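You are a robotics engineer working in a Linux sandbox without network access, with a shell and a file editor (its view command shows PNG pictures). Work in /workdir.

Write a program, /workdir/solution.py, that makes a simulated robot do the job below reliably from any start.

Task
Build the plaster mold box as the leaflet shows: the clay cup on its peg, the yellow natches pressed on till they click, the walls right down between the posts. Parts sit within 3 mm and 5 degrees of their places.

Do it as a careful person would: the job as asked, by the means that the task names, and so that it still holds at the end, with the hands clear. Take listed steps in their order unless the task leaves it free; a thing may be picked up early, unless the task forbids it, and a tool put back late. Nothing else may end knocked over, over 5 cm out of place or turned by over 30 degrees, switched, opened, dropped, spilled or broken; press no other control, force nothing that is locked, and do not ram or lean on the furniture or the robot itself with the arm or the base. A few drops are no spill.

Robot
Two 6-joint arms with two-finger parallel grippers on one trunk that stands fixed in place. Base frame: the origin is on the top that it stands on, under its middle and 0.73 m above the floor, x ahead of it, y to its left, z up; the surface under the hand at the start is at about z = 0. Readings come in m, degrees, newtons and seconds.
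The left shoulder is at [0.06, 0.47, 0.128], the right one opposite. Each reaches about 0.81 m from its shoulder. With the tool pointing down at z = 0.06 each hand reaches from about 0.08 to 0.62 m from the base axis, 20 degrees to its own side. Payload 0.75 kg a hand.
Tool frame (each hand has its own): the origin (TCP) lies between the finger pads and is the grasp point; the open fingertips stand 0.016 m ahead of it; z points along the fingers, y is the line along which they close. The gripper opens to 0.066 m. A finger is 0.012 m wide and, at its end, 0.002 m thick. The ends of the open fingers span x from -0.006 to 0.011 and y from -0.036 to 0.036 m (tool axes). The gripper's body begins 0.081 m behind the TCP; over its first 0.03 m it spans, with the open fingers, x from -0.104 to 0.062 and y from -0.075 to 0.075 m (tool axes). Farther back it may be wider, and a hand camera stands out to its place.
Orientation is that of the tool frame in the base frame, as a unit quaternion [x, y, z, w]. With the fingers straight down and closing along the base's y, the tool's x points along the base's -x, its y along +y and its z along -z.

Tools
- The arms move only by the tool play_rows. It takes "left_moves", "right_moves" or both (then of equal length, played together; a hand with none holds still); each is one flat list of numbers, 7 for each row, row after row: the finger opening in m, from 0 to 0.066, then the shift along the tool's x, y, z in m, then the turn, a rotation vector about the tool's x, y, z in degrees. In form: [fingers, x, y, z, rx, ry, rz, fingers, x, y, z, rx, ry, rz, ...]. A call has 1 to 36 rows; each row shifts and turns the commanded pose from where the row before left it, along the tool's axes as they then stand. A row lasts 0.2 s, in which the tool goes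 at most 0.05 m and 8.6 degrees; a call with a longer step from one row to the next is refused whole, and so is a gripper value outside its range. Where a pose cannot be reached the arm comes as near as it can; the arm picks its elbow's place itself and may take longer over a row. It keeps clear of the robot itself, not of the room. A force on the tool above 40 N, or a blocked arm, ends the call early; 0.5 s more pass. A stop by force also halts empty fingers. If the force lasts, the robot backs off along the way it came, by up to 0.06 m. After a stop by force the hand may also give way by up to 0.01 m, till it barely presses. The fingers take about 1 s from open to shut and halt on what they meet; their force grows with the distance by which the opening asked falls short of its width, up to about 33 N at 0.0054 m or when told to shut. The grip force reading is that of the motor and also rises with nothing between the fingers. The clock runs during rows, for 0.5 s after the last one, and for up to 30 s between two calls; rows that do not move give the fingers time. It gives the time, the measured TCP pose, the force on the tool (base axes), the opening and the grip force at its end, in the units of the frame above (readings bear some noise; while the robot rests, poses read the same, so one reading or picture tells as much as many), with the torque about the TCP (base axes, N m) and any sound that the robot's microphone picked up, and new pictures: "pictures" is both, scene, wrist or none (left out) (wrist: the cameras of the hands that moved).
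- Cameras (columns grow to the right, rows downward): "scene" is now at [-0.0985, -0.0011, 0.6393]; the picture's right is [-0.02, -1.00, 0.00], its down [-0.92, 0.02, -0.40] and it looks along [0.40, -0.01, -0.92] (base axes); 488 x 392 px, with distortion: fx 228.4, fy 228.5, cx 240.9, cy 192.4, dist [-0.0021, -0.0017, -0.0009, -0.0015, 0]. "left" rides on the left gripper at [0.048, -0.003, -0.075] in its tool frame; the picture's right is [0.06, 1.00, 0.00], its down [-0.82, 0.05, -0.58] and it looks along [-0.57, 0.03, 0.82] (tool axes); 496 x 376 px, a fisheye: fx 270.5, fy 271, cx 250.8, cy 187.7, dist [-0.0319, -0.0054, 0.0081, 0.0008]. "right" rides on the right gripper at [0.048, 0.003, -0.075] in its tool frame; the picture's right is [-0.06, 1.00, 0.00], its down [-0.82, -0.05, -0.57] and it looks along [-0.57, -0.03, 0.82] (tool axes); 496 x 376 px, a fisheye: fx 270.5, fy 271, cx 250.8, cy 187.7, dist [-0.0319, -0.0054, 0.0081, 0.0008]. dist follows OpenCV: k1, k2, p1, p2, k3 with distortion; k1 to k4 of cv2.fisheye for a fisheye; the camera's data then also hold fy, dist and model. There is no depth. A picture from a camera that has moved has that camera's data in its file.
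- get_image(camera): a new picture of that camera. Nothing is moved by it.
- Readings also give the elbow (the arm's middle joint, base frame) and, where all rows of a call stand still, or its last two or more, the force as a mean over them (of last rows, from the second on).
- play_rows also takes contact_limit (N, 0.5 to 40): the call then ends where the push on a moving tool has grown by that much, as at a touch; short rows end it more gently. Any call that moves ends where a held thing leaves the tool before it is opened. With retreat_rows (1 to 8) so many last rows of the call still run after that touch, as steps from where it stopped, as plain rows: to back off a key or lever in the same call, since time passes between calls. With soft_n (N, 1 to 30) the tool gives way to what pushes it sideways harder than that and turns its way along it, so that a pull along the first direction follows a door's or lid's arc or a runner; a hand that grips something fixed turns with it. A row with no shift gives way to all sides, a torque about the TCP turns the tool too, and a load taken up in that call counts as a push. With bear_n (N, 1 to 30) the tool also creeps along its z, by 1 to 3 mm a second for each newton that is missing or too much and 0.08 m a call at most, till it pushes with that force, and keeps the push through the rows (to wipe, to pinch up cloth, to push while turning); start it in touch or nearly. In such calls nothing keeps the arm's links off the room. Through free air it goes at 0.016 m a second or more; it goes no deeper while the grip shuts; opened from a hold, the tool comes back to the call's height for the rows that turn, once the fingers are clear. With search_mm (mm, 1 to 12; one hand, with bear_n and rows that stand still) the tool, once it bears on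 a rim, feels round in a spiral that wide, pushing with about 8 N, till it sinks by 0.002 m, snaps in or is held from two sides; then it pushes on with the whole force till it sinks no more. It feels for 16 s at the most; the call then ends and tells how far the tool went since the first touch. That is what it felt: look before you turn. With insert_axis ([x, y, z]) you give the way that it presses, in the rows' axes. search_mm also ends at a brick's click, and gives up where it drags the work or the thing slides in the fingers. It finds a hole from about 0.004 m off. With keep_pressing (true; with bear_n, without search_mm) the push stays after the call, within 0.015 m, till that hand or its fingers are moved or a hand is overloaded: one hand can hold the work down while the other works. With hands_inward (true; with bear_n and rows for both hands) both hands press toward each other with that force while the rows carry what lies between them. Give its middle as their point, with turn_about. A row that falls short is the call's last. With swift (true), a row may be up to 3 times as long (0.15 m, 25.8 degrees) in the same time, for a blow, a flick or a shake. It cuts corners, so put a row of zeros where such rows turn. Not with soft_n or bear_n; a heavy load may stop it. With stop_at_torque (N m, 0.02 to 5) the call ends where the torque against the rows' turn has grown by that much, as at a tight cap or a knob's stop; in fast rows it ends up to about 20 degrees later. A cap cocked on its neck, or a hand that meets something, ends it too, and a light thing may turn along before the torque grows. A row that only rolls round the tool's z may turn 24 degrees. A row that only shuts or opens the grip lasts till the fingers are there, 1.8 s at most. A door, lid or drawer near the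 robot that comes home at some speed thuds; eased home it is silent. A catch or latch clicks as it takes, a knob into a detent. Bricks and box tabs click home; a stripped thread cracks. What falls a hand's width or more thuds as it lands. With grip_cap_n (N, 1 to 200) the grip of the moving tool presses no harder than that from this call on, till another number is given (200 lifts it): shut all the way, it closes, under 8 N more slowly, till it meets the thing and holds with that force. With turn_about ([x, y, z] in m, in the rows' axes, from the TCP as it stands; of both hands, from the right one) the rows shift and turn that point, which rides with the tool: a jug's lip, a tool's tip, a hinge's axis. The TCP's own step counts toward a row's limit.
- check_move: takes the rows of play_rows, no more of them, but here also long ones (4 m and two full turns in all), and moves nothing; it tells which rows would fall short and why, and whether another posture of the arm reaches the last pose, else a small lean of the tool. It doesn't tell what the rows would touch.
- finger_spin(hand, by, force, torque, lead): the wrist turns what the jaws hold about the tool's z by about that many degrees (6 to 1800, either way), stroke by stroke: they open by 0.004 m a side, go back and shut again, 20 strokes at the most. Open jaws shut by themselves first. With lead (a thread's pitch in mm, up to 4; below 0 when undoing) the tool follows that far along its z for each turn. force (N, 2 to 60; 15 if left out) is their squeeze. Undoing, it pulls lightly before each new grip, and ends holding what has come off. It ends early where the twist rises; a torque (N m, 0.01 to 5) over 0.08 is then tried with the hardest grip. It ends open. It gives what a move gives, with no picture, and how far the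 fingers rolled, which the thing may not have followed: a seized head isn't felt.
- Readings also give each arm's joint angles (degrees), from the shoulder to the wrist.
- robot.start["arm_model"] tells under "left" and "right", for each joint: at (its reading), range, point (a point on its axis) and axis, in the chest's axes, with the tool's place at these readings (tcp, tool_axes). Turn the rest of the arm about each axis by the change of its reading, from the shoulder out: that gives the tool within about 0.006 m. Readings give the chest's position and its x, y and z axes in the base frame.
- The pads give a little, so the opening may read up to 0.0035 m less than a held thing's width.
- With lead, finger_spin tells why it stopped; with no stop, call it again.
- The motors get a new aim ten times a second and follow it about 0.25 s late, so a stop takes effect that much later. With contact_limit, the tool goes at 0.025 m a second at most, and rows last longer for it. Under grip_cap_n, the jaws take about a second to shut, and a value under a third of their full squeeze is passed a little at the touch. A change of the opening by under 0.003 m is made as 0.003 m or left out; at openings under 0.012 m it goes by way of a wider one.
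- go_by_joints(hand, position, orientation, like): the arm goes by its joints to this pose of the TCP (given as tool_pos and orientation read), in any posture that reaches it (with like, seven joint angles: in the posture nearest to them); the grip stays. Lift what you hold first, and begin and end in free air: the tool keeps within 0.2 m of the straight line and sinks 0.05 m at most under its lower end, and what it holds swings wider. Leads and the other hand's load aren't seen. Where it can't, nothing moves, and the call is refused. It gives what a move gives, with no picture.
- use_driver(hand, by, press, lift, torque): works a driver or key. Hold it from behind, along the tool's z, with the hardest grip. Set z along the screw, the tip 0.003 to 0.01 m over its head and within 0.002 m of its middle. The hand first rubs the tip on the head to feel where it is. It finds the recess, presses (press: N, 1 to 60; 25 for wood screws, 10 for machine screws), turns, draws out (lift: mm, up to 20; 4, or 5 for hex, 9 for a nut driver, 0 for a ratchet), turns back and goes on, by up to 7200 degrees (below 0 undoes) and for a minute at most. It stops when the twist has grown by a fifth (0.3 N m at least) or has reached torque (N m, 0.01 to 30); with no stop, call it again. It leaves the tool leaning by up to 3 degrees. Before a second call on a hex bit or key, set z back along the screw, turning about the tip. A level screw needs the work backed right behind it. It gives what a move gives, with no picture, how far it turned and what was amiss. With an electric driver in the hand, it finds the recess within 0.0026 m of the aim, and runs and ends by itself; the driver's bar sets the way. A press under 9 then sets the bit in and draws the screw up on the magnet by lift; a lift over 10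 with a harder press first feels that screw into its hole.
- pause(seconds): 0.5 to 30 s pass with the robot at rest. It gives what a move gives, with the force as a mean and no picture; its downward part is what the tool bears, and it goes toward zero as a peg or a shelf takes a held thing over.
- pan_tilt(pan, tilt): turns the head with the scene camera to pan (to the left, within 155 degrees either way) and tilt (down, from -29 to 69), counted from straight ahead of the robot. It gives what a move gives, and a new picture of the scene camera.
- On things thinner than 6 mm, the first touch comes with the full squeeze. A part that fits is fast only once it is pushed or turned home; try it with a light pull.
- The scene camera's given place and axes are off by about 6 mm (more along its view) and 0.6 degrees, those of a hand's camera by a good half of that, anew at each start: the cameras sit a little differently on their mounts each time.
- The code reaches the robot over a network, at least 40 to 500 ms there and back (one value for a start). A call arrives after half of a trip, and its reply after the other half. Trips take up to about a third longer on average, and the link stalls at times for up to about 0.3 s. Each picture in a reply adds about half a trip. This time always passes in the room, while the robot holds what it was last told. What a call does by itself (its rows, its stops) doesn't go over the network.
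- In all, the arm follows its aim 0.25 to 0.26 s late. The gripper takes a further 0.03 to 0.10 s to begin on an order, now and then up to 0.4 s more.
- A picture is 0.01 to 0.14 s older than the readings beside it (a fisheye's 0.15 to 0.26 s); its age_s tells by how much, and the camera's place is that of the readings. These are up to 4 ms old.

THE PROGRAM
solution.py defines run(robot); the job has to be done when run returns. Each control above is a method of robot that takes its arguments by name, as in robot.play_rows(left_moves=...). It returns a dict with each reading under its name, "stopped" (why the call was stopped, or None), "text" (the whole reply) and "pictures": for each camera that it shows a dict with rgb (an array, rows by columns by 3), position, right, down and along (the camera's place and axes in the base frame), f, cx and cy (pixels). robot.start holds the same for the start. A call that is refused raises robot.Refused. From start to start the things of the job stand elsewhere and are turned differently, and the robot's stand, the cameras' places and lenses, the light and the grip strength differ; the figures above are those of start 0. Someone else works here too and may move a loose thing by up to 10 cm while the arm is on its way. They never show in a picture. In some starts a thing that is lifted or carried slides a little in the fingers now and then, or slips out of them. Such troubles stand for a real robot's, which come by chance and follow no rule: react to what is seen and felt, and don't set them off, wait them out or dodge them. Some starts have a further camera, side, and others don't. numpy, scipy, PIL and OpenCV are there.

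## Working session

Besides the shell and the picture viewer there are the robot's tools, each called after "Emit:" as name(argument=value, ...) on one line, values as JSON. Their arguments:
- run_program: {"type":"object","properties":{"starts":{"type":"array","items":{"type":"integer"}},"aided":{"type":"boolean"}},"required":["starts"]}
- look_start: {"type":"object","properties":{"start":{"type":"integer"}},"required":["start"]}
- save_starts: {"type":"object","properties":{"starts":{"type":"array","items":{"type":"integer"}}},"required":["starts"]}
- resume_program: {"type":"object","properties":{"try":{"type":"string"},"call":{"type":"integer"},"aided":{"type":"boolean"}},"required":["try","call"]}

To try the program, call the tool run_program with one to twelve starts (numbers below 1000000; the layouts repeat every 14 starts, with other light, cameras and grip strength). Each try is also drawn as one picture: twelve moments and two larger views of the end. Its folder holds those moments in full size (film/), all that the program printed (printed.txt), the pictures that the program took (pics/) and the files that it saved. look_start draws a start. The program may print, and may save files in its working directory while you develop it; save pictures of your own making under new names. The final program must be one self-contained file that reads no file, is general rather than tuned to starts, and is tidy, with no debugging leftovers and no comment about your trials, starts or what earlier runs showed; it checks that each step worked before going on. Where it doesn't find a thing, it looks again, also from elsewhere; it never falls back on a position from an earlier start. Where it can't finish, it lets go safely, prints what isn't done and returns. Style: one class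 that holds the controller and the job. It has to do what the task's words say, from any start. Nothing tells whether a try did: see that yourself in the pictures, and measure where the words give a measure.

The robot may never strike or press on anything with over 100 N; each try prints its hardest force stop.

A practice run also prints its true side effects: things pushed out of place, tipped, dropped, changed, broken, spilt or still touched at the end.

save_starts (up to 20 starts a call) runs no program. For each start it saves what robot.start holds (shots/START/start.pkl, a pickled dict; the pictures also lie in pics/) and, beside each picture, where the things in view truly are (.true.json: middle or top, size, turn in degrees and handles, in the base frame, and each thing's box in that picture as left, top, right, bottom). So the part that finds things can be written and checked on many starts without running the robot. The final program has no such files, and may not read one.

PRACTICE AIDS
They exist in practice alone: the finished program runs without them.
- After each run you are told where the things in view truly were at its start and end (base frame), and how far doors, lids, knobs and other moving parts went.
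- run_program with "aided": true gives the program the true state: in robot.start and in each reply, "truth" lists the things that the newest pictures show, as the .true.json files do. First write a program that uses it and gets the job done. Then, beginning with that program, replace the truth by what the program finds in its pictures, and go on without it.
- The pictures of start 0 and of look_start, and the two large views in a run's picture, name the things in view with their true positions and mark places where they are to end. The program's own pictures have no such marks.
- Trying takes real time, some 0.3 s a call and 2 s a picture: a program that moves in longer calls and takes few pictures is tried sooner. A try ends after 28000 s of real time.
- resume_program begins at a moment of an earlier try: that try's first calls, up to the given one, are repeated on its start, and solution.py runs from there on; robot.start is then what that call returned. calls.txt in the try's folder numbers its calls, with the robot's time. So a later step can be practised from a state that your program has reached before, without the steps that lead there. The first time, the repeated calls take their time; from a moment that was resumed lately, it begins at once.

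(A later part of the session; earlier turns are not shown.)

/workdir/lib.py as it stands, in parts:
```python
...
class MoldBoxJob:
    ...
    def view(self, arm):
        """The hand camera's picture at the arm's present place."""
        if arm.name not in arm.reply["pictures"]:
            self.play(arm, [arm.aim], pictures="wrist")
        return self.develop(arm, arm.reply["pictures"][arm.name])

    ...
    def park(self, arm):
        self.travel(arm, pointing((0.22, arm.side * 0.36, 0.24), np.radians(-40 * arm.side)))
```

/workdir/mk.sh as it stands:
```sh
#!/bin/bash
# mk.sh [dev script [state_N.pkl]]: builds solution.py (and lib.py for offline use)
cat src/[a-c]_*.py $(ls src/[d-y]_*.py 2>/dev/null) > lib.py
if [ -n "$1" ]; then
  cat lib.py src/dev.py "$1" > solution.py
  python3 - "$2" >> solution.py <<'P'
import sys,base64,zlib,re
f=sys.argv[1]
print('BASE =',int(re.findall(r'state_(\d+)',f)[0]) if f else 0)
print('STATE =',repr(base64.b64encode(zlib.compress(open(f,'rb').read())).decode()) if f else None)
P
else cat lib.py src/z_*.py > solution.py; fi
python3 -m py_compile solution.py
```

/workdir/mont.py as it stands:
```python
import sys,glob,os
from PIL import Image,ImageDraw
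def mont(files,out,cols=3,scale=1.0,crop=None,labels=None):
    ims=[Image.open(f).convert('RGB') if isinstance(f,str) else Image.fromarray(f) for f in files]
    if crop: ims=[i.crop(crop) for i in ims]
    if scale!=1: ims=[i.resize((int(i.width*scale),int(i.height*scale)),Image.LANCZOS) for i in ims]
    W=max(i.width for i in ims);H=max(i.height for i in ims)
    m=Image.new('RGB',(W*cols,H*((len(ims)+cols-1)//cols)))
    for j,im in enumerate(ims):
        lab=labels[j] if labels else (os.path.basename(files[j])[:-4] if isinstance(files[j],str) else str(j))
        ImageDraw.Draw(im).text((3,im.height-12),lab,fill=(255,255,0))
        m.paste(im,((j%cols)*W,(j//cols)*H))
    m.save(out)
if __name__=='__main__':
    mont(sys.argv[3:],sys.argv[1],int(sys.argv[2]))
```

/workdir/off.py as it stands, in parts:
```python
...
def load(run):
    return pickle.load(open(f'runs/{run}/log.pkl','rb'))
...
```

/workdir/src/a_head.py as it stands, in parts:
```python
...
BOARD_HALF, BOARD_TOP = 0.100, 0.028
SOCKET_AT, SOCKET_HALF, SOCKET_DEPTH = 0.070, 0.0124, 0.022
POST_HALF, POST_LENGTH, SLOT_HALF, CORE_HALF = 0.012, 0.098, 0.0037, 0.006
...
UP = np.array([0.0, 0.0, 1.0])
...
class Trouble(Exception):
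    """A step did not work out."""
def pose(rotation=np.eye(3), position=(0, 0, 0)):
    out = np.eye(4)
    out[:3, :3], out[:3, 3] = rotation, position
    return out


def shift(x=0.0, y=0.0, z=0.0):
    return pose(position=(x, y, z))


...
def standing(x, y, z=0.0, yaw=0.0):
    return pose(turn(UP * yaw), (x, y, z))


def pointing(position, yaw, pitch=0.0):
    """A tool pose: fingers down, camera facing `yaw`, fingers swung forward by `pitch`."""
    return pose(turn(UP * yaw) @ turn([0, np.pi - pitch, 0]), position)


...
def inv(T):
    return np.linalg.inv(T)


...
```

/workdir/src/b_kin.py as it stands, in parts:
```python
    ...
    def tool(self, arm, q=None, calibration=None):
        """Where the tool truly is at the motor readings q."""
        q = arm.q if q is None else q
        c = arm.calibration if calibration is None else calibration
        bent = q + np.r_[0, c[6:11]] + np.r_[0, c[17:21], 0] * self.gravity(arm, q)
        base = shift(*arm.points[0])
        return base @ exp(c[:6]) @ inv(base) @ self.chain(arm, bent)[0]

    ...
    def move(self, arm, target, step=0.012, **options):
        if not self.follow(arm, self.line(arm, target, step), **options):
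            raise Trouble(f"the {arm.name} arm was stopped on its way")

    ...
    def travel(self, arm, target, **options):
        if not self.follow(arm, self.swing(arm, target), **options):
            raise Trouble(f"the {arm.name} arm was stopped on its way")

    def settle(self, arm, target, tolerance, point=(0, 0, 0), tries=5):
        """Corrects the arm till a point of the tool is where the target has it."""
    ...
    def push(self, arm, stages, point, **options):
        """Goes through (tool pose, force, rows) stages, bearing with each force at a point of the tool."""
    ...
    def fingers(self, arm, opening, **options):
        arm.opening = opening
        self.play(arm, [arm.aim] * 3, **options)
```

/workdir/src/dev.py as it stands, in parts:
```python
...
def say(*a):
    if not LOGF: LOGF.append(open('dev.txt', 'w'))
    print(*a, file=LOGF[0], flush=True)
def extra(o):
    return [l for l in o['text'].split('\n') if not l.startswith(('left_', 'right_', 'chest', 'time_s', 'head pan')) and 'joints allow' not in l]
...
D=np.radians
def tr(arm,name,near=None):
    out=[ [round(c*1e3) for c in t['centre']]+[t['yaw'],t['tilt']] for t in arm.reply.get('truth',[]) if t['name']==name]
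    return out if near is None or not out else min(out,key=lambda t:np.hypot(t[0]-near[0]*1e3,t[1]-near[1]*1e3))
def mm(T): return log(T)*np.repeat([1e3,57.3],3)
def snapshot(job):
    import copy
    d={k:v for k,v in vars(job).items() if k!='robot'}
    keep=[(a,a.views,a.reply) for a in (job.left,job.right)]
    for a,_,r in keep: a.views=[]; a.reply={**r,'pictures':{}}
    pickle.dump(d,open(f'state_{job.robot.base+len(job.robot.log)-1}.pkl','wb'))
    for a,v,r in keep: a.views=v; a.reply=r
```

```bash
cd /workdir && cut -c1-330 runs/011_start0/dev.txt | head -70; ls runs/011_start0
```

```text
[172.79 -16.49  28.  ]
shut [-0.04 -0.68  0.16  0.05  0.07  0.13] 0.023 [242, 249, 49, -60.0, 1]
38 hover corner [2.14 2.49 3.78] rot [ 7.12 -7.01 -0.32] F [2.9, -6.4, -0.4] None [] [241, -82, 80, -91.0, 12]
39 dip corner [3.05 3.07 0.52] rot [ 7.22 -7.34  0.09] F [-1.4, 7.5, 3.2] None [] [241, -83, 76, -90.0, 12]
40 side corner [-0.35 -1.03 -1.41] rot [ 6.96 -7.09 -0.06] F [4.4, -10.0, -3.6] None [] [237, -79, 75, -90.0, 12]
41 6 corner [-0.74 -1.21 -5.21] rot [ 4.   -4.13  0.04] F [-1.5, 9.4, -1.2] None [] [240, -82, 70, -90.0, 8]
42 0 corner [ -0.92  -1.52 -10.26] rot [ 0.16  0.15 -0.  ] F [-3.4, 11.5, -1.2] None [] [243, -85, 63, -90.0, 3]
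43 down corner [  1.4   -0.76 -14.68] rot [-0.03 -0.44  0.01] F [0.3, -1.4, 9.4] None [] [243, -86, 59, -90.0, 1]
44 press corner [  2.71  -0.29 -15.31] rot [ 0.24 -0.73  0.22] F [-1.6, 1.1, 12.7] None [] [244, -87, 59, -89.0, 1]
45 (1, 0, 0) corner [  1.76  -0.49 -12.33] rot [ 0.31 -0.36  0.2 ] F [-0.2, 4.6, -5.7] None [] [243, -87, 62, -90.0, 1]
46 (-1, 0, 0) corner [  1.25   0.04 -11.83] rot [ 0.34 -0.33  0.14] F [5.0, -17.0, -3.0] None [] [244, -86, 62, -90.0, 1]
47 (0, 1, 0) corner [  1.03   0.15 -11.48] rot [ 0.7  -0.21 -0.03] F [-2.5, 0.0, -6.4] None [] [244, -86, 63, -90.0, 1]
48 (0, -1, 0) corner [  1.05  -0.46 -10.77] rot [ 0.08 -0.41  0.  ] F [3.0, -2.4, -5.5] None [] [243, -86, 63, -90.0, 1]
50 open corner [ 0.45  0.44 -9.76] rot [ 0.49 -0.21  0.15] F [1.5, -5.3, -2.9] None [] [244, -87, 59, -90.0, 0]
51 up corner [ 0.02 -1.03 43.5 ] rot [0.02 0.13 0.03] F [0.6, -0.1, -0.8] None [] [244, -87, 59, -90.0, 0]
shut [ 0.52 -0.59  0.36 -0.04  0.01 -0.06] 0.0235 [203, 298, 49, -111.0, 1]
63 hover corner [2.44 3.21 4.09] rot [ 7.29 -7.07 -0.1 ] F [-0.2, -5.9, -1.1] None [] [101, -82, 82, -180.0, 11]
64 dip corner [ 2.87  1.38 -1.92] rot [ 6.77 -7.17 -0.21] F [0.0, -2.6, 3.4] None [] [100, -82, 77, -180.0, 10]
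65 side corner [ 0.62 -1.53 -2.59] rot [ 6.47 -7.15  0.11] F [2.7, -17.3, -2.1] None [] [97, -80, 76, -179.0, 11]
66 6 corner [-1.36 -1.94 -4.07] rot [ 3.17 -4.11  0.1 ] F [2.6, 9.0, -0.5] None [] [100, -81, 74, -179.0, 8]
67 0 corner [-1.49 -1.98 -8.94] rot [-0.41  0.04 -0.16] F [0.0, 11.5, -1.9] None [] [103, -85, 67, -180.0, 3]
68 down corner [  1.55  -1.03 -17.35] rot [-0.29 -0.67 -0.11] F [0.1, -10.6, 11.4] None [] [104, -87, 59, 180.0, 1]
69 press corner [  1.27  -1.07 -17.33] rot [-0.22 -0.57 -0.01] F [0.5, 6.6, 8.8] None [] [104, -86, 59, 180.0, 1]
70 (1, 0, 0) corner [  1.04  -0.29 -13.5 ] rot [-0.14 -0.35 -0.01] F [-0.7, 5.8, -6.5] None [] [104, -87, 63, 180.0, 1]
71 (-1, 0, 0) corner [  0.63  -0.06 -12.68] rot [-0.08 -0.27 -0.02] F [-0.5, 0.8, -7.1] None [] [104, -86, 64, 180.0, 1]
72 (0, 1, 0) corner [  0.57  -0.14 -12.23] rot [ 0.25 -0.23  0.05] F [-3.3, 2.5, -5.5] None [] [104, -86, 64, -180.0, 1]
73 (0, -1, 0) corner [  1.41  -0.55 -11.28] rot [-0.27 -0.47 -0.15] F [3.1, 3.0, -6.4] None [] [103, -87, 65, 180.0, 1]
75 open corner [  1.88   0.71 -10.78] rot [-0.08 -0.6  -0.01] F [1.8, -11.7, -0.8] None [] [104, -87, 59, -180.0, 0]
76 up corner [ 1.06 -0.76 46.89] rot [-0.04 -0.44 -0.21] F [-0.6, 4.6, -2.1] None [] [104, -87, 59, -180.0, 0]
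shut [ 0.05 -0.05  0.34  0.16 -0.08  0.14] 0.0235 [203, 126, 49, -87.0, 0]
91 hover corner [3.1  2.96 4.4 ] rot [ 7.12 -7.01  0.16] F [-0.4, -1.0, -0.4] None [] [241, 56, 84, 0.0, 10]
92 dip corner [ 3.31  1.55 -2.72] rot [ 6.81 -7.07  0.04] F [-0.6, -1.3, 4.1] None [] [240, 56, 77, 0.0, 10]
93 side corner [-0.1  -0.21 -3.44] rot [ 6.82 -6.93  0.11] F [6.7, -12.3, -2.5] None [] [238, 59, 76, 0.0, 10]
94 6 corner [-1.04 -0.37 -6.35] rot [ 3.6  -4.16 -0.03] F [-1.3, 7.1, -1.3] None [] [241, 57, 72, 0.0, 6]
95 0 corner [ -1.23  -0.84 -10.31] rot [-0.37 -0.05  0.14] F [-3.3, 8.2, -1.2] None [] [244, 54, 67, 0.0, 1]
96 down corner [  0.69  -0.58 -18.27] rot [-0.2  -0.18  0.09] F [-1.5, 2.4, 10.2] None [] [244, 53, 59, 0.0, 0]
97 press corner [  0.88  -0.55 -18.37] rot [-0.09 -0.3   0.03] F [1.4, -2.4, 17.0] None [] [244, 53, 59, 0.0, 0]
98 (1, 0, 0) corner [  1.02  -0.58 -16.71] rot [-0.46 -0.37  0.02] F [1.0, 2.2, -6.2] None [] [244, 53, 61, 0.0, 0]
99 (-1, 0, 0) corner [  0.38   0.17 -16.46] rot [-0.09 -0.16 -0.14] F [2.0, -6.4, -3.5] None [] [244, 53, 61, 0.0, 0]
100 (0, 1, 0) corner [  0.06   0.16 -15.82] rot [0.09 0.02 0.05] F [-2.9, -0.7, -4.1] None [] [244, 53, 62, 0.0, 0]
101 (0, -1, 0) corner [  1.08  -0.53 -15.07] rot [-0.29 -0.34  0.08] F [4.9, -4.0, -2.9] None [] [244, 52, 62, 0.0, 0]
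103 open corner [  0.42   1.27 -14.63] rot [ 0.01 -0.27 -0.05] F [2.8, -6.2, -1.3] None [] [244, 53, 59, 0.0, 0]
104 up corner [ 0.51  1.68 42.91] rot [ 0.05 -0.16 -0.02] F [3.0, -7.3, 1.7] None [] [244, 53, 59, 0.0, 0]
shut [-0.06 -0.75 -0.09  0.14 -0.09  0.07] 0.0235 [253, 138, 49, -51.0, 1]
119 hover corner [ 7.36  0.62 13.71] rot [ 7.25 -8.62 -0.61] F [-2.0, -0.4, 22.0] None [] [101, 50, 76, -92.0, 15]
120 dip corner [10.99  1.45 12.59] rot [ 7.29 -9.47 -0.7 ] F [-2.1, 3.8, 32.8] None [] [102, 49, 76, -92.0, 13]
121 side corner [ 2.25 -3.66  4.89] rot [ 6.64 -8.26 -0.31] F [-1.0, -3.5, 23.8] None [] [98, 54, 75, -92.0, 20]
122 6 corner [ 1.63 -5.58  2.36] rot [ 3.56 -4.97  0.22] F [-0.7, 11.6, 25.0] None [] [99, 53, 75, -92.0, 18]
123 0 corner [ 5.79 -0.63  3.81] rot [-0.23 -1.94 -0.12] F [-1.5, 11.0, 26.6] None [] [105, 48, 77, -91.0, 9]
124 down corner [12.19  0.68 -3.32] rot [ 0.16 -3.   -0.25] F [-0.7, -5.8, 36.0] None [] [105, 45, 77, -90.0, 5]
125 press corner [12.83  0.9  -3.88] rot [ 0.17 -3.16 -0.24] F [0.2, 2.5, -1.4] stopped in row 4 (left hand): the force on the tool passed its limit at 40 N (the readings are from after the stop); the commanded pose is now the measured one ['stops so far: 1, the hardest at 40 N', 'stopped in row 4 (left hand): the force on the t
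Traceback (most recent call last):
  File "solution.py", line 566, in run
    try: job.main()
         ~~~~~~~~^^
  File "solution.py", line 625, in main
    s.post(arm,standing(x,y,0,D(yaw)),s.board@standing(u,v,0,D(-90)),p,0.075)
    ~~~~~~^^^^^^^^^^^^^^^^^^^^^^^^^^^^^^^^^^^^^^^^^^^^^^^^^^^^^^^^^^^^^^^^^^^
  File "solution.py", line 609, in post
    if z>-0.012: raise Trouble('not in')
                 ^^^^^^^^^^^^^^^^^^^^^^^
<run_path>.Trouble: not in

calls.txt
dev.txt
film
film.png
log.pkl
pics
printed.txt
solution.py
state_105.pkl
state_125.pkl
state_26.pkl
state_52.pkl
state_77.pkl
```

```bash
cd /workdir && sed -i 's/0.070, 0.0124, 0.022/0.070, 0.0124, 0.018/' src/a_head.py
cat > t10.py <<'E'
from off import *
from mont import mont
import sys
log=load(sys.argv[1]); h=sys.argv[2]; lo,hi=map(int,sys.argv[3:5])
sel=[i for i,(n,k,o) in enumerate(log) if h in o.get('pictures',{}) and lo<=i<=hi][:12]
mont([log[i][2]['pictures'][h]['rgb'] for i in sel],'v/a.png',3 if len(sel)<10 else 4,1 if len(sel)<10 else 0.8,labels=list(map(str,sel)))
for i in sel: print(i,log[i][2]['time_s'],log[i][2][h+'_width'],[(t['centre'],t['yaw'],t['tilt']) for t in log[i][2].get('truth',[]) if t['name']==sys.argv[5]][:1] if len(sys.argv)>5 else '',log[i][2][h+'_tool_pos'])
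E
python3 t10.py 011_start0 left 108 120 'corner post'
```

```text
108 292.0 0.0384 [([0.254, 0.139, 0.049], -51.0, 0)] [0.2554, 0.1337, 0.1273]
111 297.7 0.0235 [([0.253, 0.138, 0.049], -51.0, 1)] [0.2542, 0.1329, 0.0782]
112 301.5 0.023 [([0.255, 0.138, 0.146], -51.0, 7)] [0.2556, 0.1357, 0.2076]
113 305.1 0.023 [([0.104, 0.053, 0.146], -90.0, 6)] [0.1034, 0.0485, 0.2078]
119 317.1 0.0233 [([0.101, 0.05, 0.076], -92.0, 15)] [0.0924, 0.0516, 0.1227]
120 319.2 0.0233 [([0.102, 0.049, 0.076], -92.0, 13)] [0.0931, 0.0491, 0.1217]
```

View /workdir/v/a.png

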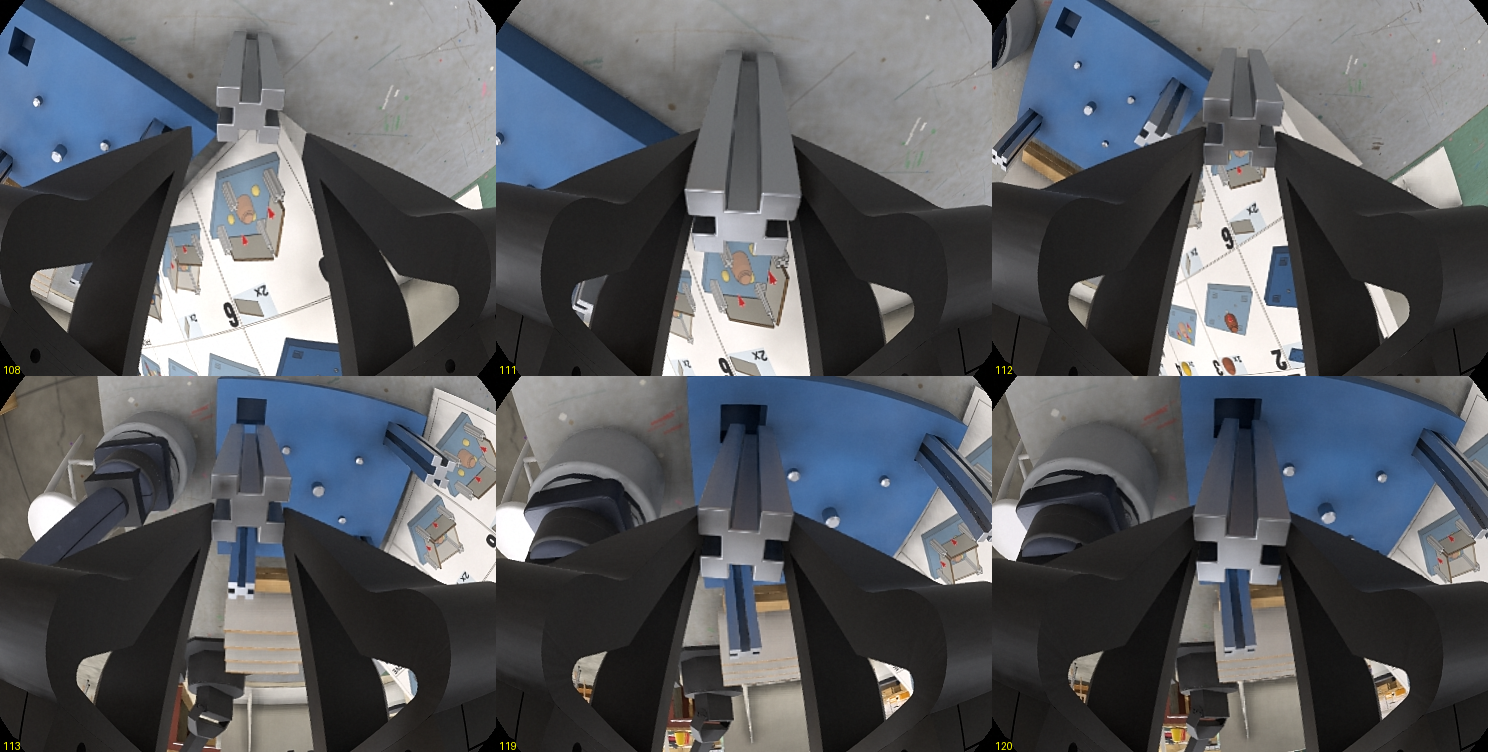

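```bash
cd /workdir && cat > e5.py <<'E'
class Dev(MoldBoxJob):
    def wall(s,arm,P0,S,tests,obs):
        G=P0@pointing((0,0,0.043),0,0)@shift(x=-0.003); hold=inv(G)@P0
        high=0.175
        s.fingers(arm,0.02)
        s.travel(arm,pose(G[:3,:3],(G[0,3],G[1,3],high)))
        s.move(arm,shift(z=0.12-G[2,3])@G,pictures='wrist')
        s.move(arm,shift(z=0.01)@G); s.move(arm,G); s.settle(arm,G,0.001)
        s.fingers(arm,0.0,pictures='wrist'); say('shut',mm(inv(G)@s.tool(arm)),arm.width,tr(arm,'cottle wall',P0[:3,3]))
        hold[0,3]=(inv(s.tool(arm))@P0)[0,3]; hold[2,3]=(inv(s.tool(arm))@P0)[2,3]
        s.move(arm,pose(G[:3,:3],(G[0,3],G[1,3],high)),pictures='wrist')
        def at(x,y,z,tilt=0): return S@shift(x,y,z)@inv(hold)
        def rep(tag):
            P=inv(S)@s.tool(arm)@hold
            say(len(s.robot.log)-1,tag,mm(P),'F',arm.reply['right_contact_force'],arm.reply['stopped'],extra(arm.reply),tr(arm,'cottle wall',S[:3,3]))
        T=at(0,0,0); s.travel(arm,pose(T[:3,:3],(T[0,3],T[1,3],high)),pictures='wrist')
        s.travel(s.left,obs,pictures='wrist'); snapshot(s)
        pt=hold[:3,3]; Z=np.zeros(3)
        for x,y in tests:
            H=at(x*1e-3,y*1e-3,0.003)
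            s.move(arm,shift(z=0.006)@H); s.move(arm,H); s.settle(arm,H,0.0005,point=pt,tries=5); rep(f'hover {x,y}')
            s.push(arm,[(at(x*1e-3,y*1e-3,-0.006),Z,5)],pt); rep('   dip')
        s.view(arm); s.left.reply={'pictures':{}}; s.view(s.left)
        z=(inv(S)@s.tool(arm)@hold)[2,3]
        if z>-0.003: raise Trouble('not in')
        s.push(arm,[(at(0,0,-0.02),Z,4),(at(0,0,-0.04),Z,4)],pt,pictures='wrist'); rep('half')
        s.push(arm,[(at(0,0,-0.06),Z,4),(at(0,0,-0.08),Z,4),(at(0,0,-0.08),Z-5*UP,3)],pt,pictures='wrist'); rep('down')
        s.push(arm,[(at(0,0,-0.08),Z,3)],pt); 
        s.fingers(arm,0.02,pictures='wrist'); rep('open')
        s.move(arm,pose(T[:3,:3],(T[0,3],T[1,3],high)),pictures='wrist'); rep('up')
        snapshot(s)
    def main(s):
        s.park(s.left); arm=s.right
        tests=[(0,2),(0,-2),(0,1.2),(0,-1.2),(2,0),(-2,0),(1.2,0),(-1.2,0),(0,0.6),(0,-0.6),(0,0),(0,0)]
        s.wall(arm,standing(.1468,-.1915,.012,0),s.board@standing(.07,0,.08,D(90)),tests,pointing((0.10,0.15,0.17),D(-50),D(15)))
        s.wall(arm,standing(.1468,-.2375,.012,0),s.board@standing(0,-.07,.08,0),tests,pointing((0.17,0.13,0.17),D(-90),D(15)))
        s.park(arm)
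E
./mk.sh e5.py runs/011_start0/state_105.pkl; sed -n 103,108p runs/011_start0/calls.txt | cut -c1-150
```

```text
103 279.2 s play_rows
104 281.9 s play_rows
105 284.5 s play_rows
106 285.9 s play_rows
107 289.2 s play_rows
108 292.0 s play_rows
```

Emit:
resume_program(try="011_start0", call=105, aided=true)

```text
start 0: the program ran to its end; ended at 661 s after 192 calls; force stops 0; side effects: none; picture: runs/012_start0/film.png
truly, at the start (base frame, m): clay cup model middle [0.124, 0.169, 0.027], turned -74.0 degrees; corner post middle [0.254, 0.139, 0.049], turned -51.0 degrees; corner post middle [0.203, 0.127, 0.049], turned -87.0 degrees; corner post middle [0.243, 0.249, 0.049], turned -60.0 degrees; corner post middle [0.204, 0.299, 0.049], turned -111.0 degrees; cottle wall middle [0.148, -0.192, 0.05], turned 0.0 degrees; cottle wall middle [0.148, -0.238, 0.05], turned 0.0 degrees; cottle wall middle [0.148, -0.284, 0.05], turned 0.0 degrees; cottle wall middle [0.148, -0.33, 0.05], turned 0.0 degrees; yellow natch middle [0.047, 0.253, 0.01], turned 85.0 degrees; yellow natch middle [0.148, 0.236, 0.01], turned 90.0 degrees; yellow natch middle [0.08, 0.313, 0.01], turned 88.0 degrees; totem leaflet middle [0.275, -0.751, 0.133], turned 0.0 degrees; wall rack middle [0.148, -0.261, 0.012], turned -90.0 degrees; glaze jar middle [0.645, -0.72, 0.053], turned 14.0 degrees; mold box leaflet middle [0.396, -0.089, 0.133], turned -88.0 degrees
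truly, at the end (base frame, m): clay cup model middle [0.124, 0.169, 0.027], turned -74.0 degrees; corner post middle [0.254, 0.139, 0.049], turned -51.0 degrees; corner post middle [0.244, 0.054, 0.059], turned 0.0 degrees; corner post middle [0.245, -0.087, 0.059], turned -90.0 degrees; corner post middle [0.103, -0.087, 0.059], turned 180.0 degrees; cottle wall middle [0.245, -0.016, 0.066], turned 91.0 degrees; cottle wall middle [0.179, -0.088, 0.099], turned -2.0 degrees; cottle wall middle [0.148, -0.283, 0.05], turned 0.0 degrees; cottle wall middle [0.148, -0.329, 0.05], turned 0.0 degrees; yellow natch middle [0.047, 0.253, 0.01], turned 85.0 degrees; yellow natch middle [0.148, 0.236, 0.01], turned 90.0 degrees; yellow natch middle [0.08, 0.313, 0.01], turned 88.0 degrees; mold board middle [0.174, -0.017, 0.02], turned -90.0 degrees; wall rack middle [0.148, -0.26, 0.012], turned -90.0 degrees; mold box leaflet middle [0.396, -0.089, 0.133], turned -88.0 degrees; totem leaflet middle [0.275, -0.751, 0.133], turned 0.0 degrees
```

```bash
cd /workdir && cut -c1-230 runs/012_start0/dev.txt | head -70; ls runs/012_start0
```

```text
shut [ 0.15 -0.23 -0.15  0.03  0.1  -0.12] 0.0048 [148, -191, 50, 0.0, 0]
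15 hover (0, 2) [ 0.13  1.98  2.71 -0.03  0.01  0.24] F [3.9, 10.7, 3.5] None [] [242, -17, 149, 90.0, 0]
16    dip [-0.26  1.74 -4.76  0.1   0.04 -0.22] F [1.3, 1.7, 4.8] None [] [242, -17, 141, 90.0, 0]
22 hover (0, -2) [ 0.34 -2.04  3.2   0.02 -0.07 -0.26] F [4.0, 10.5, 2.8] None [] [246, -17, 149, 90.0, 0]
23    dip [-0.55 -2.14 -5.25 -0.15  0.07  0.1 ] F [1.0, 1.7, 3.1] None [] [246, -17, 141, 90.0, 0]
29 hover (0, 1.2) [-0.19  1.46  3.53  0.02  0.02 -0.07] F [-0.3, -1.4, -1.9] None [] [242, -17, 149, 90.0, 0]
30    dip [-0.12  0.49 -5.43  0.04  0.08 -0.13] F [1.1, 1.8, 3.6] None [] [243, -17, 140, 90.0, 0]
37 hover (0, -1.2) [-0.1  -0.68  4.49  0.11 -0.02  0.17] F [-4.3, -10.1, -4.6] None [] [245, -17, 150, 90.0, 0]
38    dip [ 0.03 -1.9  -5.11 -0.15 -0.06  0.2 ] F [1.0, 1.8, 3.7] None [] [245, -17, 141, 90.0, 0]
45 hover (2, 0) [1.72 0.58 3.11 0.09 0.   0.24] F [-2.8, -6.8, -4.8] None [] [243, -15, 149, 90.0, 0]
46    dip [ 1.89 -0.8  -5.83 -0.08  0.15  0.03] F [-0.7, 0.2, 3.1] None [] [244, -15, 140, 90.0, 0]
53 hover (-2, 0) [-1.27  0.52  4.73  0.11 -0.14  0.07] F [2.2, 6.5, 3.0] None [] [243, -18, 151, 90.0, 0]
54    dip [-1.96 -0.33 -5.5  -0.01 -0.05  0.02] F [1.1, 3.0, 4.0] None [] [244, -19, 140, 90.0, 0]
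59 hover (1.2, 0) [ 1.53  0.35  2.91  0.02 -0.07  0.06] F [2.6, 6.8, 0.6] None [] [244, -15, 149, 90.0, 0]
60    dip [ 0.72 -0.67 -5.92 -0.16 -0.05  0.01] F [0.6, 2.5, 4.0] None [] [244, -16, 140, 90.0, 0]
66 hover (-1.2, 0) [-1.36  0.43  2.67  0.08  0.   -0.13] F [1.8, 3.1, 0.3] None [] [244, -18, 149, 90.0, 0]
67    dip [-1.65 -0.72 -6.51 -0.23  0.04 -0.15] F [1.1, 2.4, 4.6] None [] [244, -18, 140, 90.0, 0]
70 hover (0, 0.6) [-0.11  1.08  2.91  0.15  0.07  0.13] F [-2.9, -6.8, -4.4] None [] [243, -17, 149, 90.0, 0]
71    dip [-0.53  0.4  -7.02 -0.06  0.01  0.1 ] F [2.9, 4.9, 3.0] None [] [243, -17, 139, 90.0, 0]
78 hover (0, -0.6) [-0.74 -0.59  1.82 -0.12  0.11 -0.09] F [-0.3, -2.8, -2.7] None [] [244, -17, 148, 90.0, 0]
79    dip [ 0.3  -0.68 -5.8   0.11 -0.15 -0.13] F [-0.8, -1.7, 3.1] None [] [245, -17, 140, 90.0, 0]
81 hover (0, 0) [ 0.02 -0.31  2.31 -0.06  0.03  0.14] F [-0.3, -1.0, -2.6] None [] [244, -17, 148, 90.0, 0]
82    dip [-0.25  0.51 -6.81  0.15 -0.07  0.16] F [0.8, 3.9, 4.1] None [] [243, -17, 139, 90.0, 0]
89 hover (0, 0) [ 0.    0.35  2.97  0.09 -0.03  0.06] F [0.5, 1.6, -0.6] None [] [244, -17, 149, 90.0, 0]
90    dip [-0.1  -0.87 -6.2  -0.15 -0.05  0.02] F [1.4, 1.7, 3.4] None [] [244, -17, 140, 90.0, 0]
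93 half [ -0.39  -0.61 -40.7   -0.16   0.06  -0.03] F [0.2, 1.2, 4.1] None [] [244, -17, 105, 90.0, 0]
94 down [  0.21  -1.01 -80.1   -0.22  -0.04  -0.2 ] F [2.9, 6.9, 14.0] None [] [244, -16, 66, 90.0, 0]
96 open [  1.02  -1.11 -79.99  -0.3   -0.24  -0.2 ] F [2.2, 6.3, 1.1] None [] [245, -16, 66, 90.0, 0]
97 up [-0.59  0.87 21.97  0.11  0.14 -0.07] F [-1.7, -6.9, -5.0] None [] [245, -16, 66, 90.0, 0]
shut [-0.03  0.45 -0.18 -0.1   0.12 -0.11] 0.0048 [148, -237, 50, 0.0, 0]
111 hover (0, 2) [-0.01  2.21  3.31  0.09  0.06 -0.06] F [0.2, 1.8, 0.4] None [] [174, -85, 150, 0.0, 0]
112    dip [ 1.09  3.13 -3.76  0.33 -0.3   0.03] F [-0.9, 2.0, 8.9] None [] [175, -84, 143, 0.0, 2]
116 hover (0, -2) [-0.36 -1.91  3.26 -0.08  0.07  0.06] F [-0.2, -3.7, -0.5] None [] [174, -89, 150, 0.0, 1]
117    dip [ 1.15 -0.87 -5.93  0.02 -0.17 -0.11] F [0.6, 1.6, 3.9] None [] [175, -88, 140, 0.0, 2]
122 hover (0, 1.2) [0.01 1.17 3.28 0.01 0.04 0.05] F [0.0, -1.5, -2.7] None [] [174, -86, 150, 0.0, 1]
123    dip [ 1.25  0.52 -4.99 -0.01 -0.27 -0.1 ] F [0.1, 1.0, 3.3] None [] [175, -87, 141, 0.0, 2]
127 hover (0, -1.2) [-0.13 -1.53  3.27  0.01 -0.04  0.07] F [0.3, 0.3, -2.0] None [] [174, -89, 150, 0.0, 1]
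128    dip [-0.44 -1.33 -6.57 -0.11  0.08 -0.32] F [0.1, 2.3, 3.1] None [] [174, -88, 140, 0.0, 1]
132 hover (2, 0) [ 1.99 -0.02  3.43 -0.08  0.05 -0.06] F [-2.1, -3.8, -4.5] None [] [176, -87, 150, 0.0, 1]
133    dip [ 2.38  0.99 -4.68  0.12 -0.17 -0.08] F [0.3, 3.0, 7.5] None [] [176, -86, 142, 0.0, 4]
138 hover (-2, 0) [-2.13  0.26  3.29  0.02  0.07 -0.05] F [-0.8, -5.3, -3.0] None [] [172, -87, 150, 0.0, 4]
139    dip [-0.61  1.09 -5.96  0.1  -0.27 -0.09] F [0.6, 0.1, 4.4] None [] [173, -86, 141, 0.0, 4]
146 hover (1.2, 0) [ 0.83 -0.55  3.26 -0.1   0.07 -0.16] F [-1.3, -3.8, -4.0] None [] [175, -87, 150, 0.0, 4]
147    dip [ 1.61  1.15 -5.09  0.16 -0.05  0.28] F [-0.4, 2.1, 7.3] None [] [175, -86, 141, 0.0, 4]
154 hover (-1.2, 0) [-0.6   0.86  2.73  0.25 -0.07  0.05] F [1.3, 4.8, -0.2] None [] [173, -86, 149, 0.0, 5]
155    dip [-0.52  0.36 -5.58  0.25 -0.08  0.01] F [1.2, 0.9, 4.4] None [] [173, -87, 141, 0.0, 5]
161 hover (0, 0.6) [ 0.38  0.7   3.36  0.12 -0.06  0.04] F [-0.2, 0.1, -1.2] None [] [174, -86, 150, 0.0, 5]
162    dip [ 0.45  0.61 -5.91  0.03 -0.07  0.11] F [1.1, 1.8, 4.3] None [] [174, -86, 141, 0.0, 5]
167 hover (0, -0.6) [-0.03 -0.7   3.24  0.03  0.05  0.03] F [-0.6, -0.7, -1.4] None [] [174, -88, 150, 0.0, 4]
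168    dip [ 0.35  0.1  -5.46  0.08 -0.28  0.01] F [0.7, 1.3, 5.5] None [] [174, -87, 141, 0.0, 5]
175 hover (0, 0) [ 1.13  0.24  3.75  0.02 -0.17 -0.07] F [0.6, 3.9, -0.6] None [] [175, -87, 150, 0.0, 5]
176    dip [ 0.08  0.38 -5.58  0.01 -0.08  0.04] F [1.7, 1.0, 3.7] None [] [174, -87, 141, 0.0, 5]
183 hover (0, 0) [-0.03  0.49  2.98  0.01  0.06  0.04] F [1.9, 6.5, 1.1] None [] [174, -87, 149, 0.0, 4]
184    dip [ 0.85 -0.5  -5.61  0.   -0.27  0.01] F [1.2, 2.5, 5.3] None [] [174, -88, 141, 0.0, 5]
187 half [  1.41   1.84 -32.1    0.87  -0.72  -0.01] F [-0.7, 1.2, 14.7] None [] [172, -86, 115, -1.0, 27]
188 down [  7.67   5.99 -57.24   2.81  -1.39  -0.12] F [-0.5, -9.2, 36.2] None [] [176, -84, 110, -2.0, 32]
190 open [ -7.86   7.72 -69.05   1.45  -0.42   1.34] F [-3.5, 0.4, 18.7] None [] [178, -84, 98, 0.0, 43]
191 up [ 1.21 -0.35 25.8   0.26 -0.05 -0.08] F [0.0, -0.7, -1.0] None [] [178, -87, 99, -1.0, 45]
calls.txt
dev.txt
film
film.png
log.pkl
pics
printed.txt
solution.py
state_115.pkl
state_202.pkl
state_211.pkl
state_296.pkl
state_297.pkl
```

View /workdir/runs/012_start0/film.png

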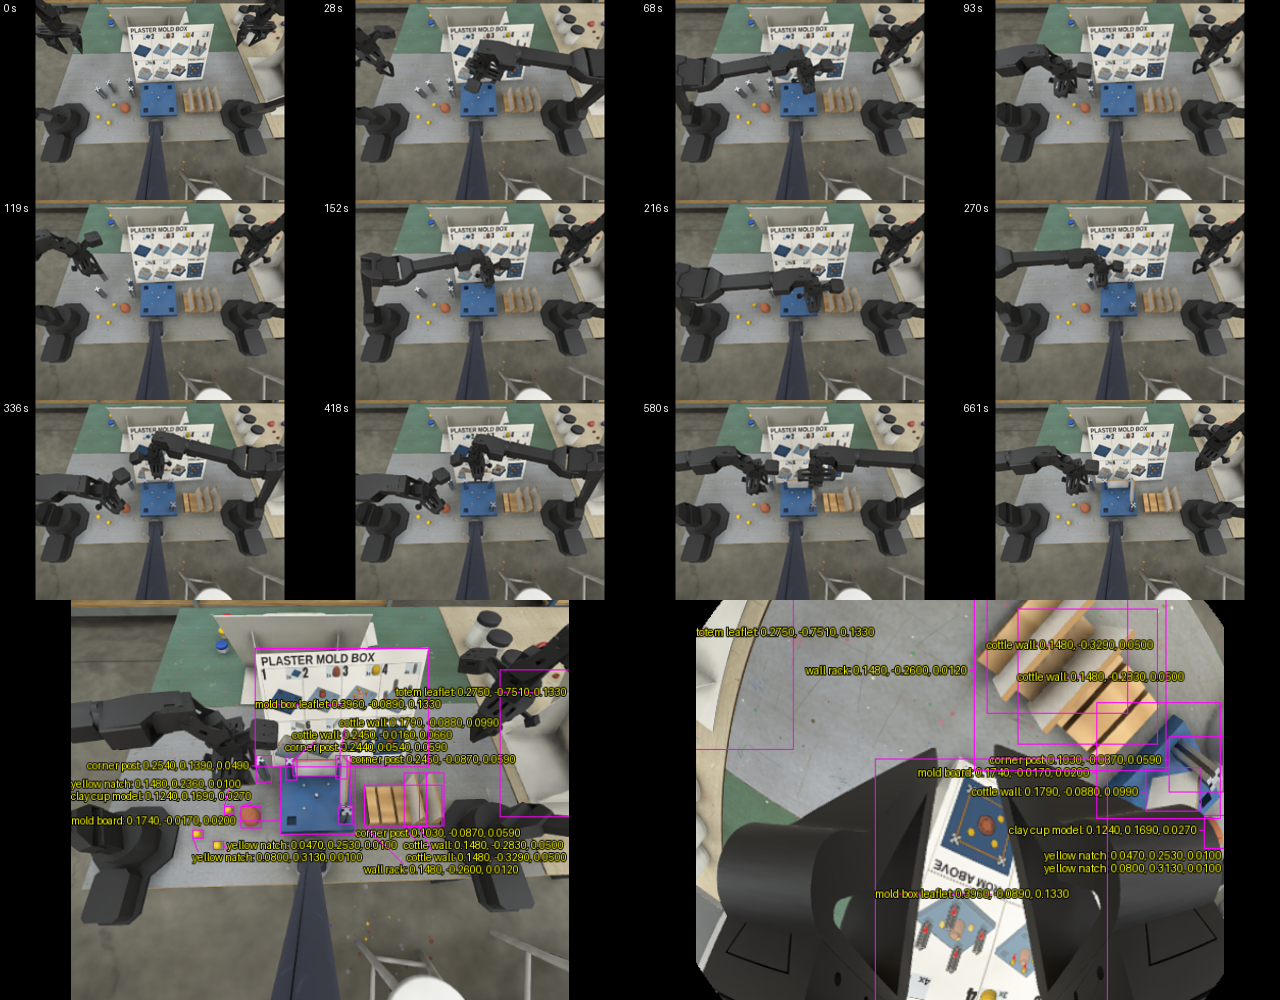

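```bash
cd /workdir
cat > t10b.py <<'E'
from off import *
from mont import mont
log=load('012_start0')
sel=[(i,h) for i,(n,k,o) in enumerate(log) for h in o.get('pictures',{})]
print(sel)
sel=[(3,'right'),(7,'right'),(10,'left'),(91,'right'),(92,'left'),(97,'right'),(106,'left'),(186,'left'),(191,'right')]
sel=[s for s in sel if s[1] in log[s[0]][2]['pictures']]
mont([log[i][2]['pictures'][h]['rgb'] for i,h in sel],'v/a.png',3,1,labels=list(map(str,sel)))
E
python3 t10b.py
```

```text
[(4, 'right'), (7, 'right'), (8, 'right'), (9, 'right'), (10, 'left'), (91, 'right'), (92, 'left'), (93, 'right'), (94, 'right'), (96, 'right'), (97, 'right'), (100, 'right'), (103, 'right'), (104, 'right'), (105, 'right'), (106, 'left'), (185, 'right'), (186, 'left'), (187, 'right'), (188, 'right'), (190, 'right'), (191, 'right')]
```

View /workdir/v/a.png

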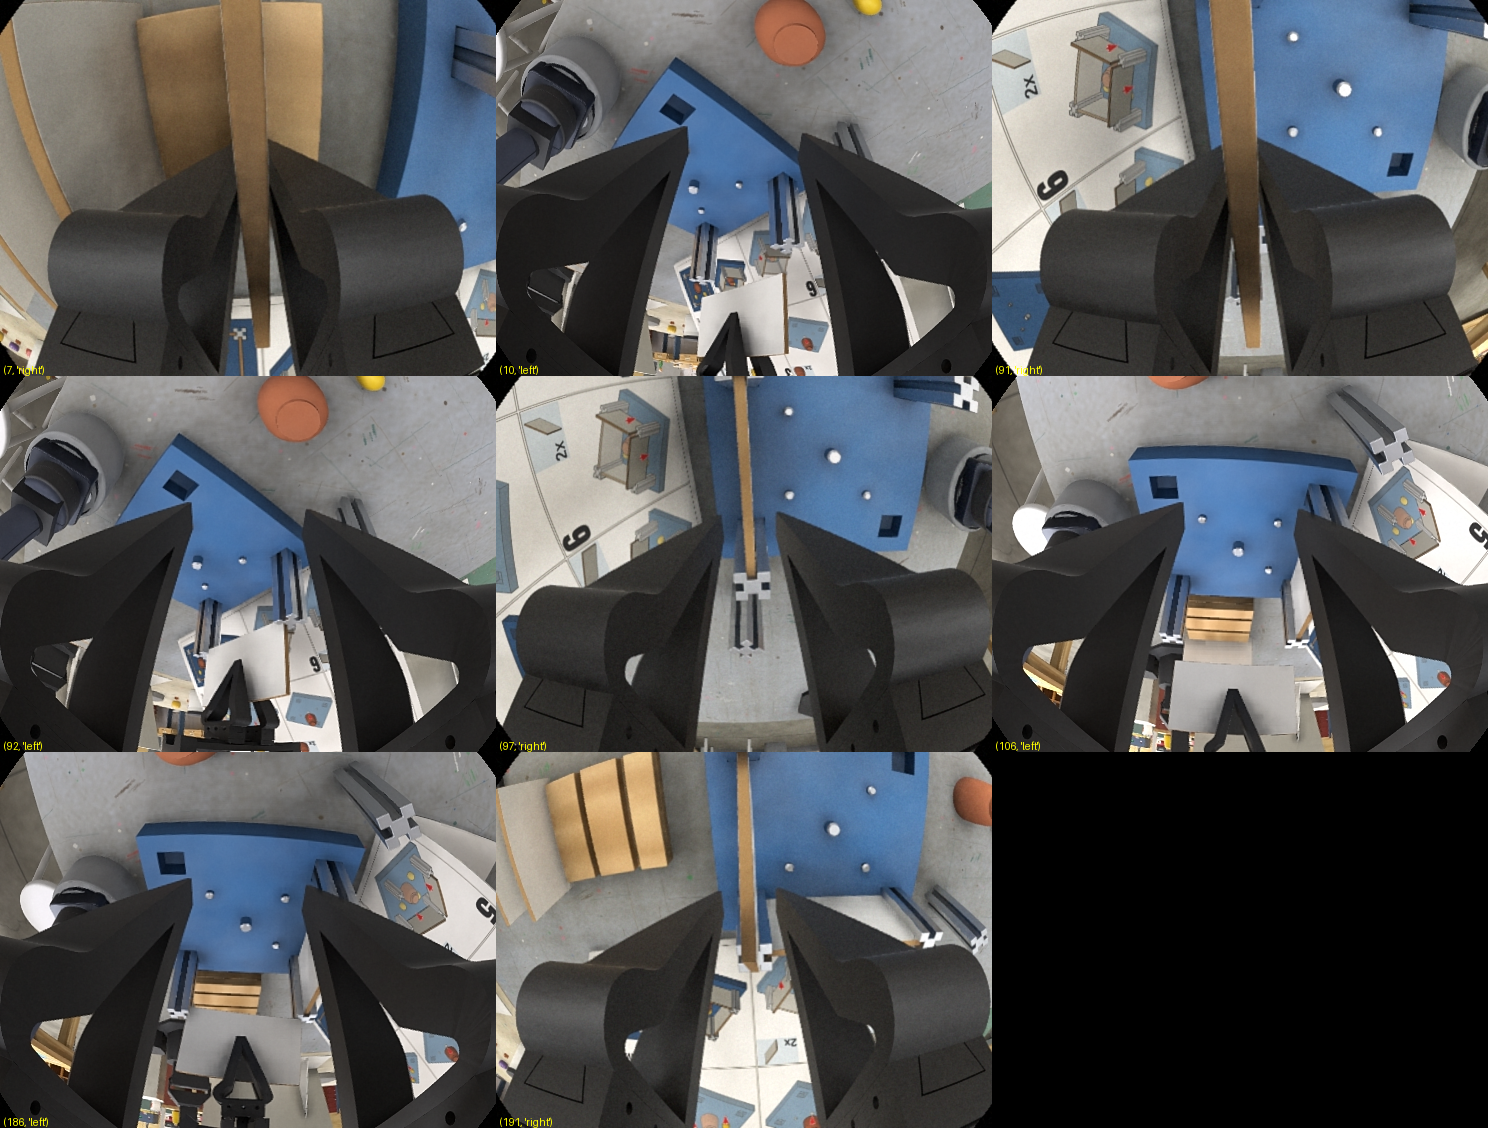

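```bash
cd /workdir && python3 - <<'E'
import json,glob,numpy as np,pickle
# nearest approach of parts to leaflet + list of all other things near the work area
for s in range(14):
    items={}
    for f in glob.glob(f'shots/{s}/pics/*.true.json'):
        d=json.load(open(f)); L=[v for v in d.values() if isinstance(v,list)][0] if isinstance(d,dict) else d
        for t in L: items[(t['name'],tuple(t['centre']))]=t
    T=list(items.values())
    lf=[t for t in T if t['name']=='mold box leaflet']
    out=''
    if lf:
        l=lf[0]; a=np.radians(l['yaw']+90); R=np.array([[np.cos(a),-np.sin(a)],[np.sin(a),np.cos(a)]])
        rel=[((np.array(t['centre'][:2])-l['centre'][:2])@R,t['name'][:6]) for t in T if t['name'] in('corner post','yellow natch','clay cup model')]
        d=[(np.hypot(max(0,-p[0]-0.0965),max(0,abs(p[1])-0.21)),n,p.round(3).tolist()) for p,n in rel]
        out=f"leaf {l['centre'][:2]} {l['yaw']} size {l['size']} nearest {min(d)[0]:.3f} {min(d)[1:]}" if d else 'no parts'
    oth=[(t['name'],t['centre'][:2]) for t in T if t['name'] not in('corner post','yellow natch','clay cup model','mold box leaflet','cottle wall','wall rack','mold board') and -0.2<t['centre'][0]<0.62 and abs(t['centre'][1])<0.62]
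    print(s,out,oth)
E
```

```text
0 leaf [0.396, -0.089] -88.0 size [0.42, 0.193, 0.265] nearest 0.044 ('corner', [-0.134, 0.233]) []
1 leaf [0.41, -0.146] -97.0 size [0.42, 0.193, 0.265] nearest 0.110 ('corner', [-0.197, 0.256]) []
2 leaf [0.408, -0.083] -91.0 size [0.42, 0.193, 0.265] nearest 0.054 ('corner', [-0.147, 0.229]) []
3  []
4 leaf [0.441, -0.067] -90.0 size [0.42, 0.193, 0.265] nearest 0.140 ('corner', [-0.236, 0.219]) []
5 leaf [0.397, -0.05] -91.0 size [0.42, 0.193, 0.265] nearest 0.045 ('corner', [-0.109, 0.253]) []
6 leaf [0.439, -0.032] -90.0 size [0.42, 0.193, 0.265] nearest 0.134 ('corner', [-0.079, 0.344]) []
7 leaf [0.431, -0.106] -90.0 size [0.42, 0.193, 0.265] nearest 0.146 ('corner', [-0.241, 0.231]) []
8 leaf [0.41, -0.023] -94.0 size [0.42, 0.193, 0.265] nearest 0.098 ('corner', [-0.119, 0.305]) []
9 leaf [0.432, -0.146] -89.0 size [0.42, 0.193, 0.265] nearest 0.090 ('corner', [-0.059, 0.3]) []
10 leaf [0.404, -0.1] -95.0 size [0.42, 0.193, 0.265] nearest 0.082 ('corner', [-0.116, 0.29]) []
11 leaf [0.405, -0.069] -95.0 size [0.42, 0.193, 0.265] nearest 0.073 ('corner', [-0.066, 0.283]) []
12  []
13 leaf [0.42, -0.131] -90.0 size [0.42, 0.193, 0.265] nearest 0.109 ('corner', [-0.125, 0.315]) []
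```

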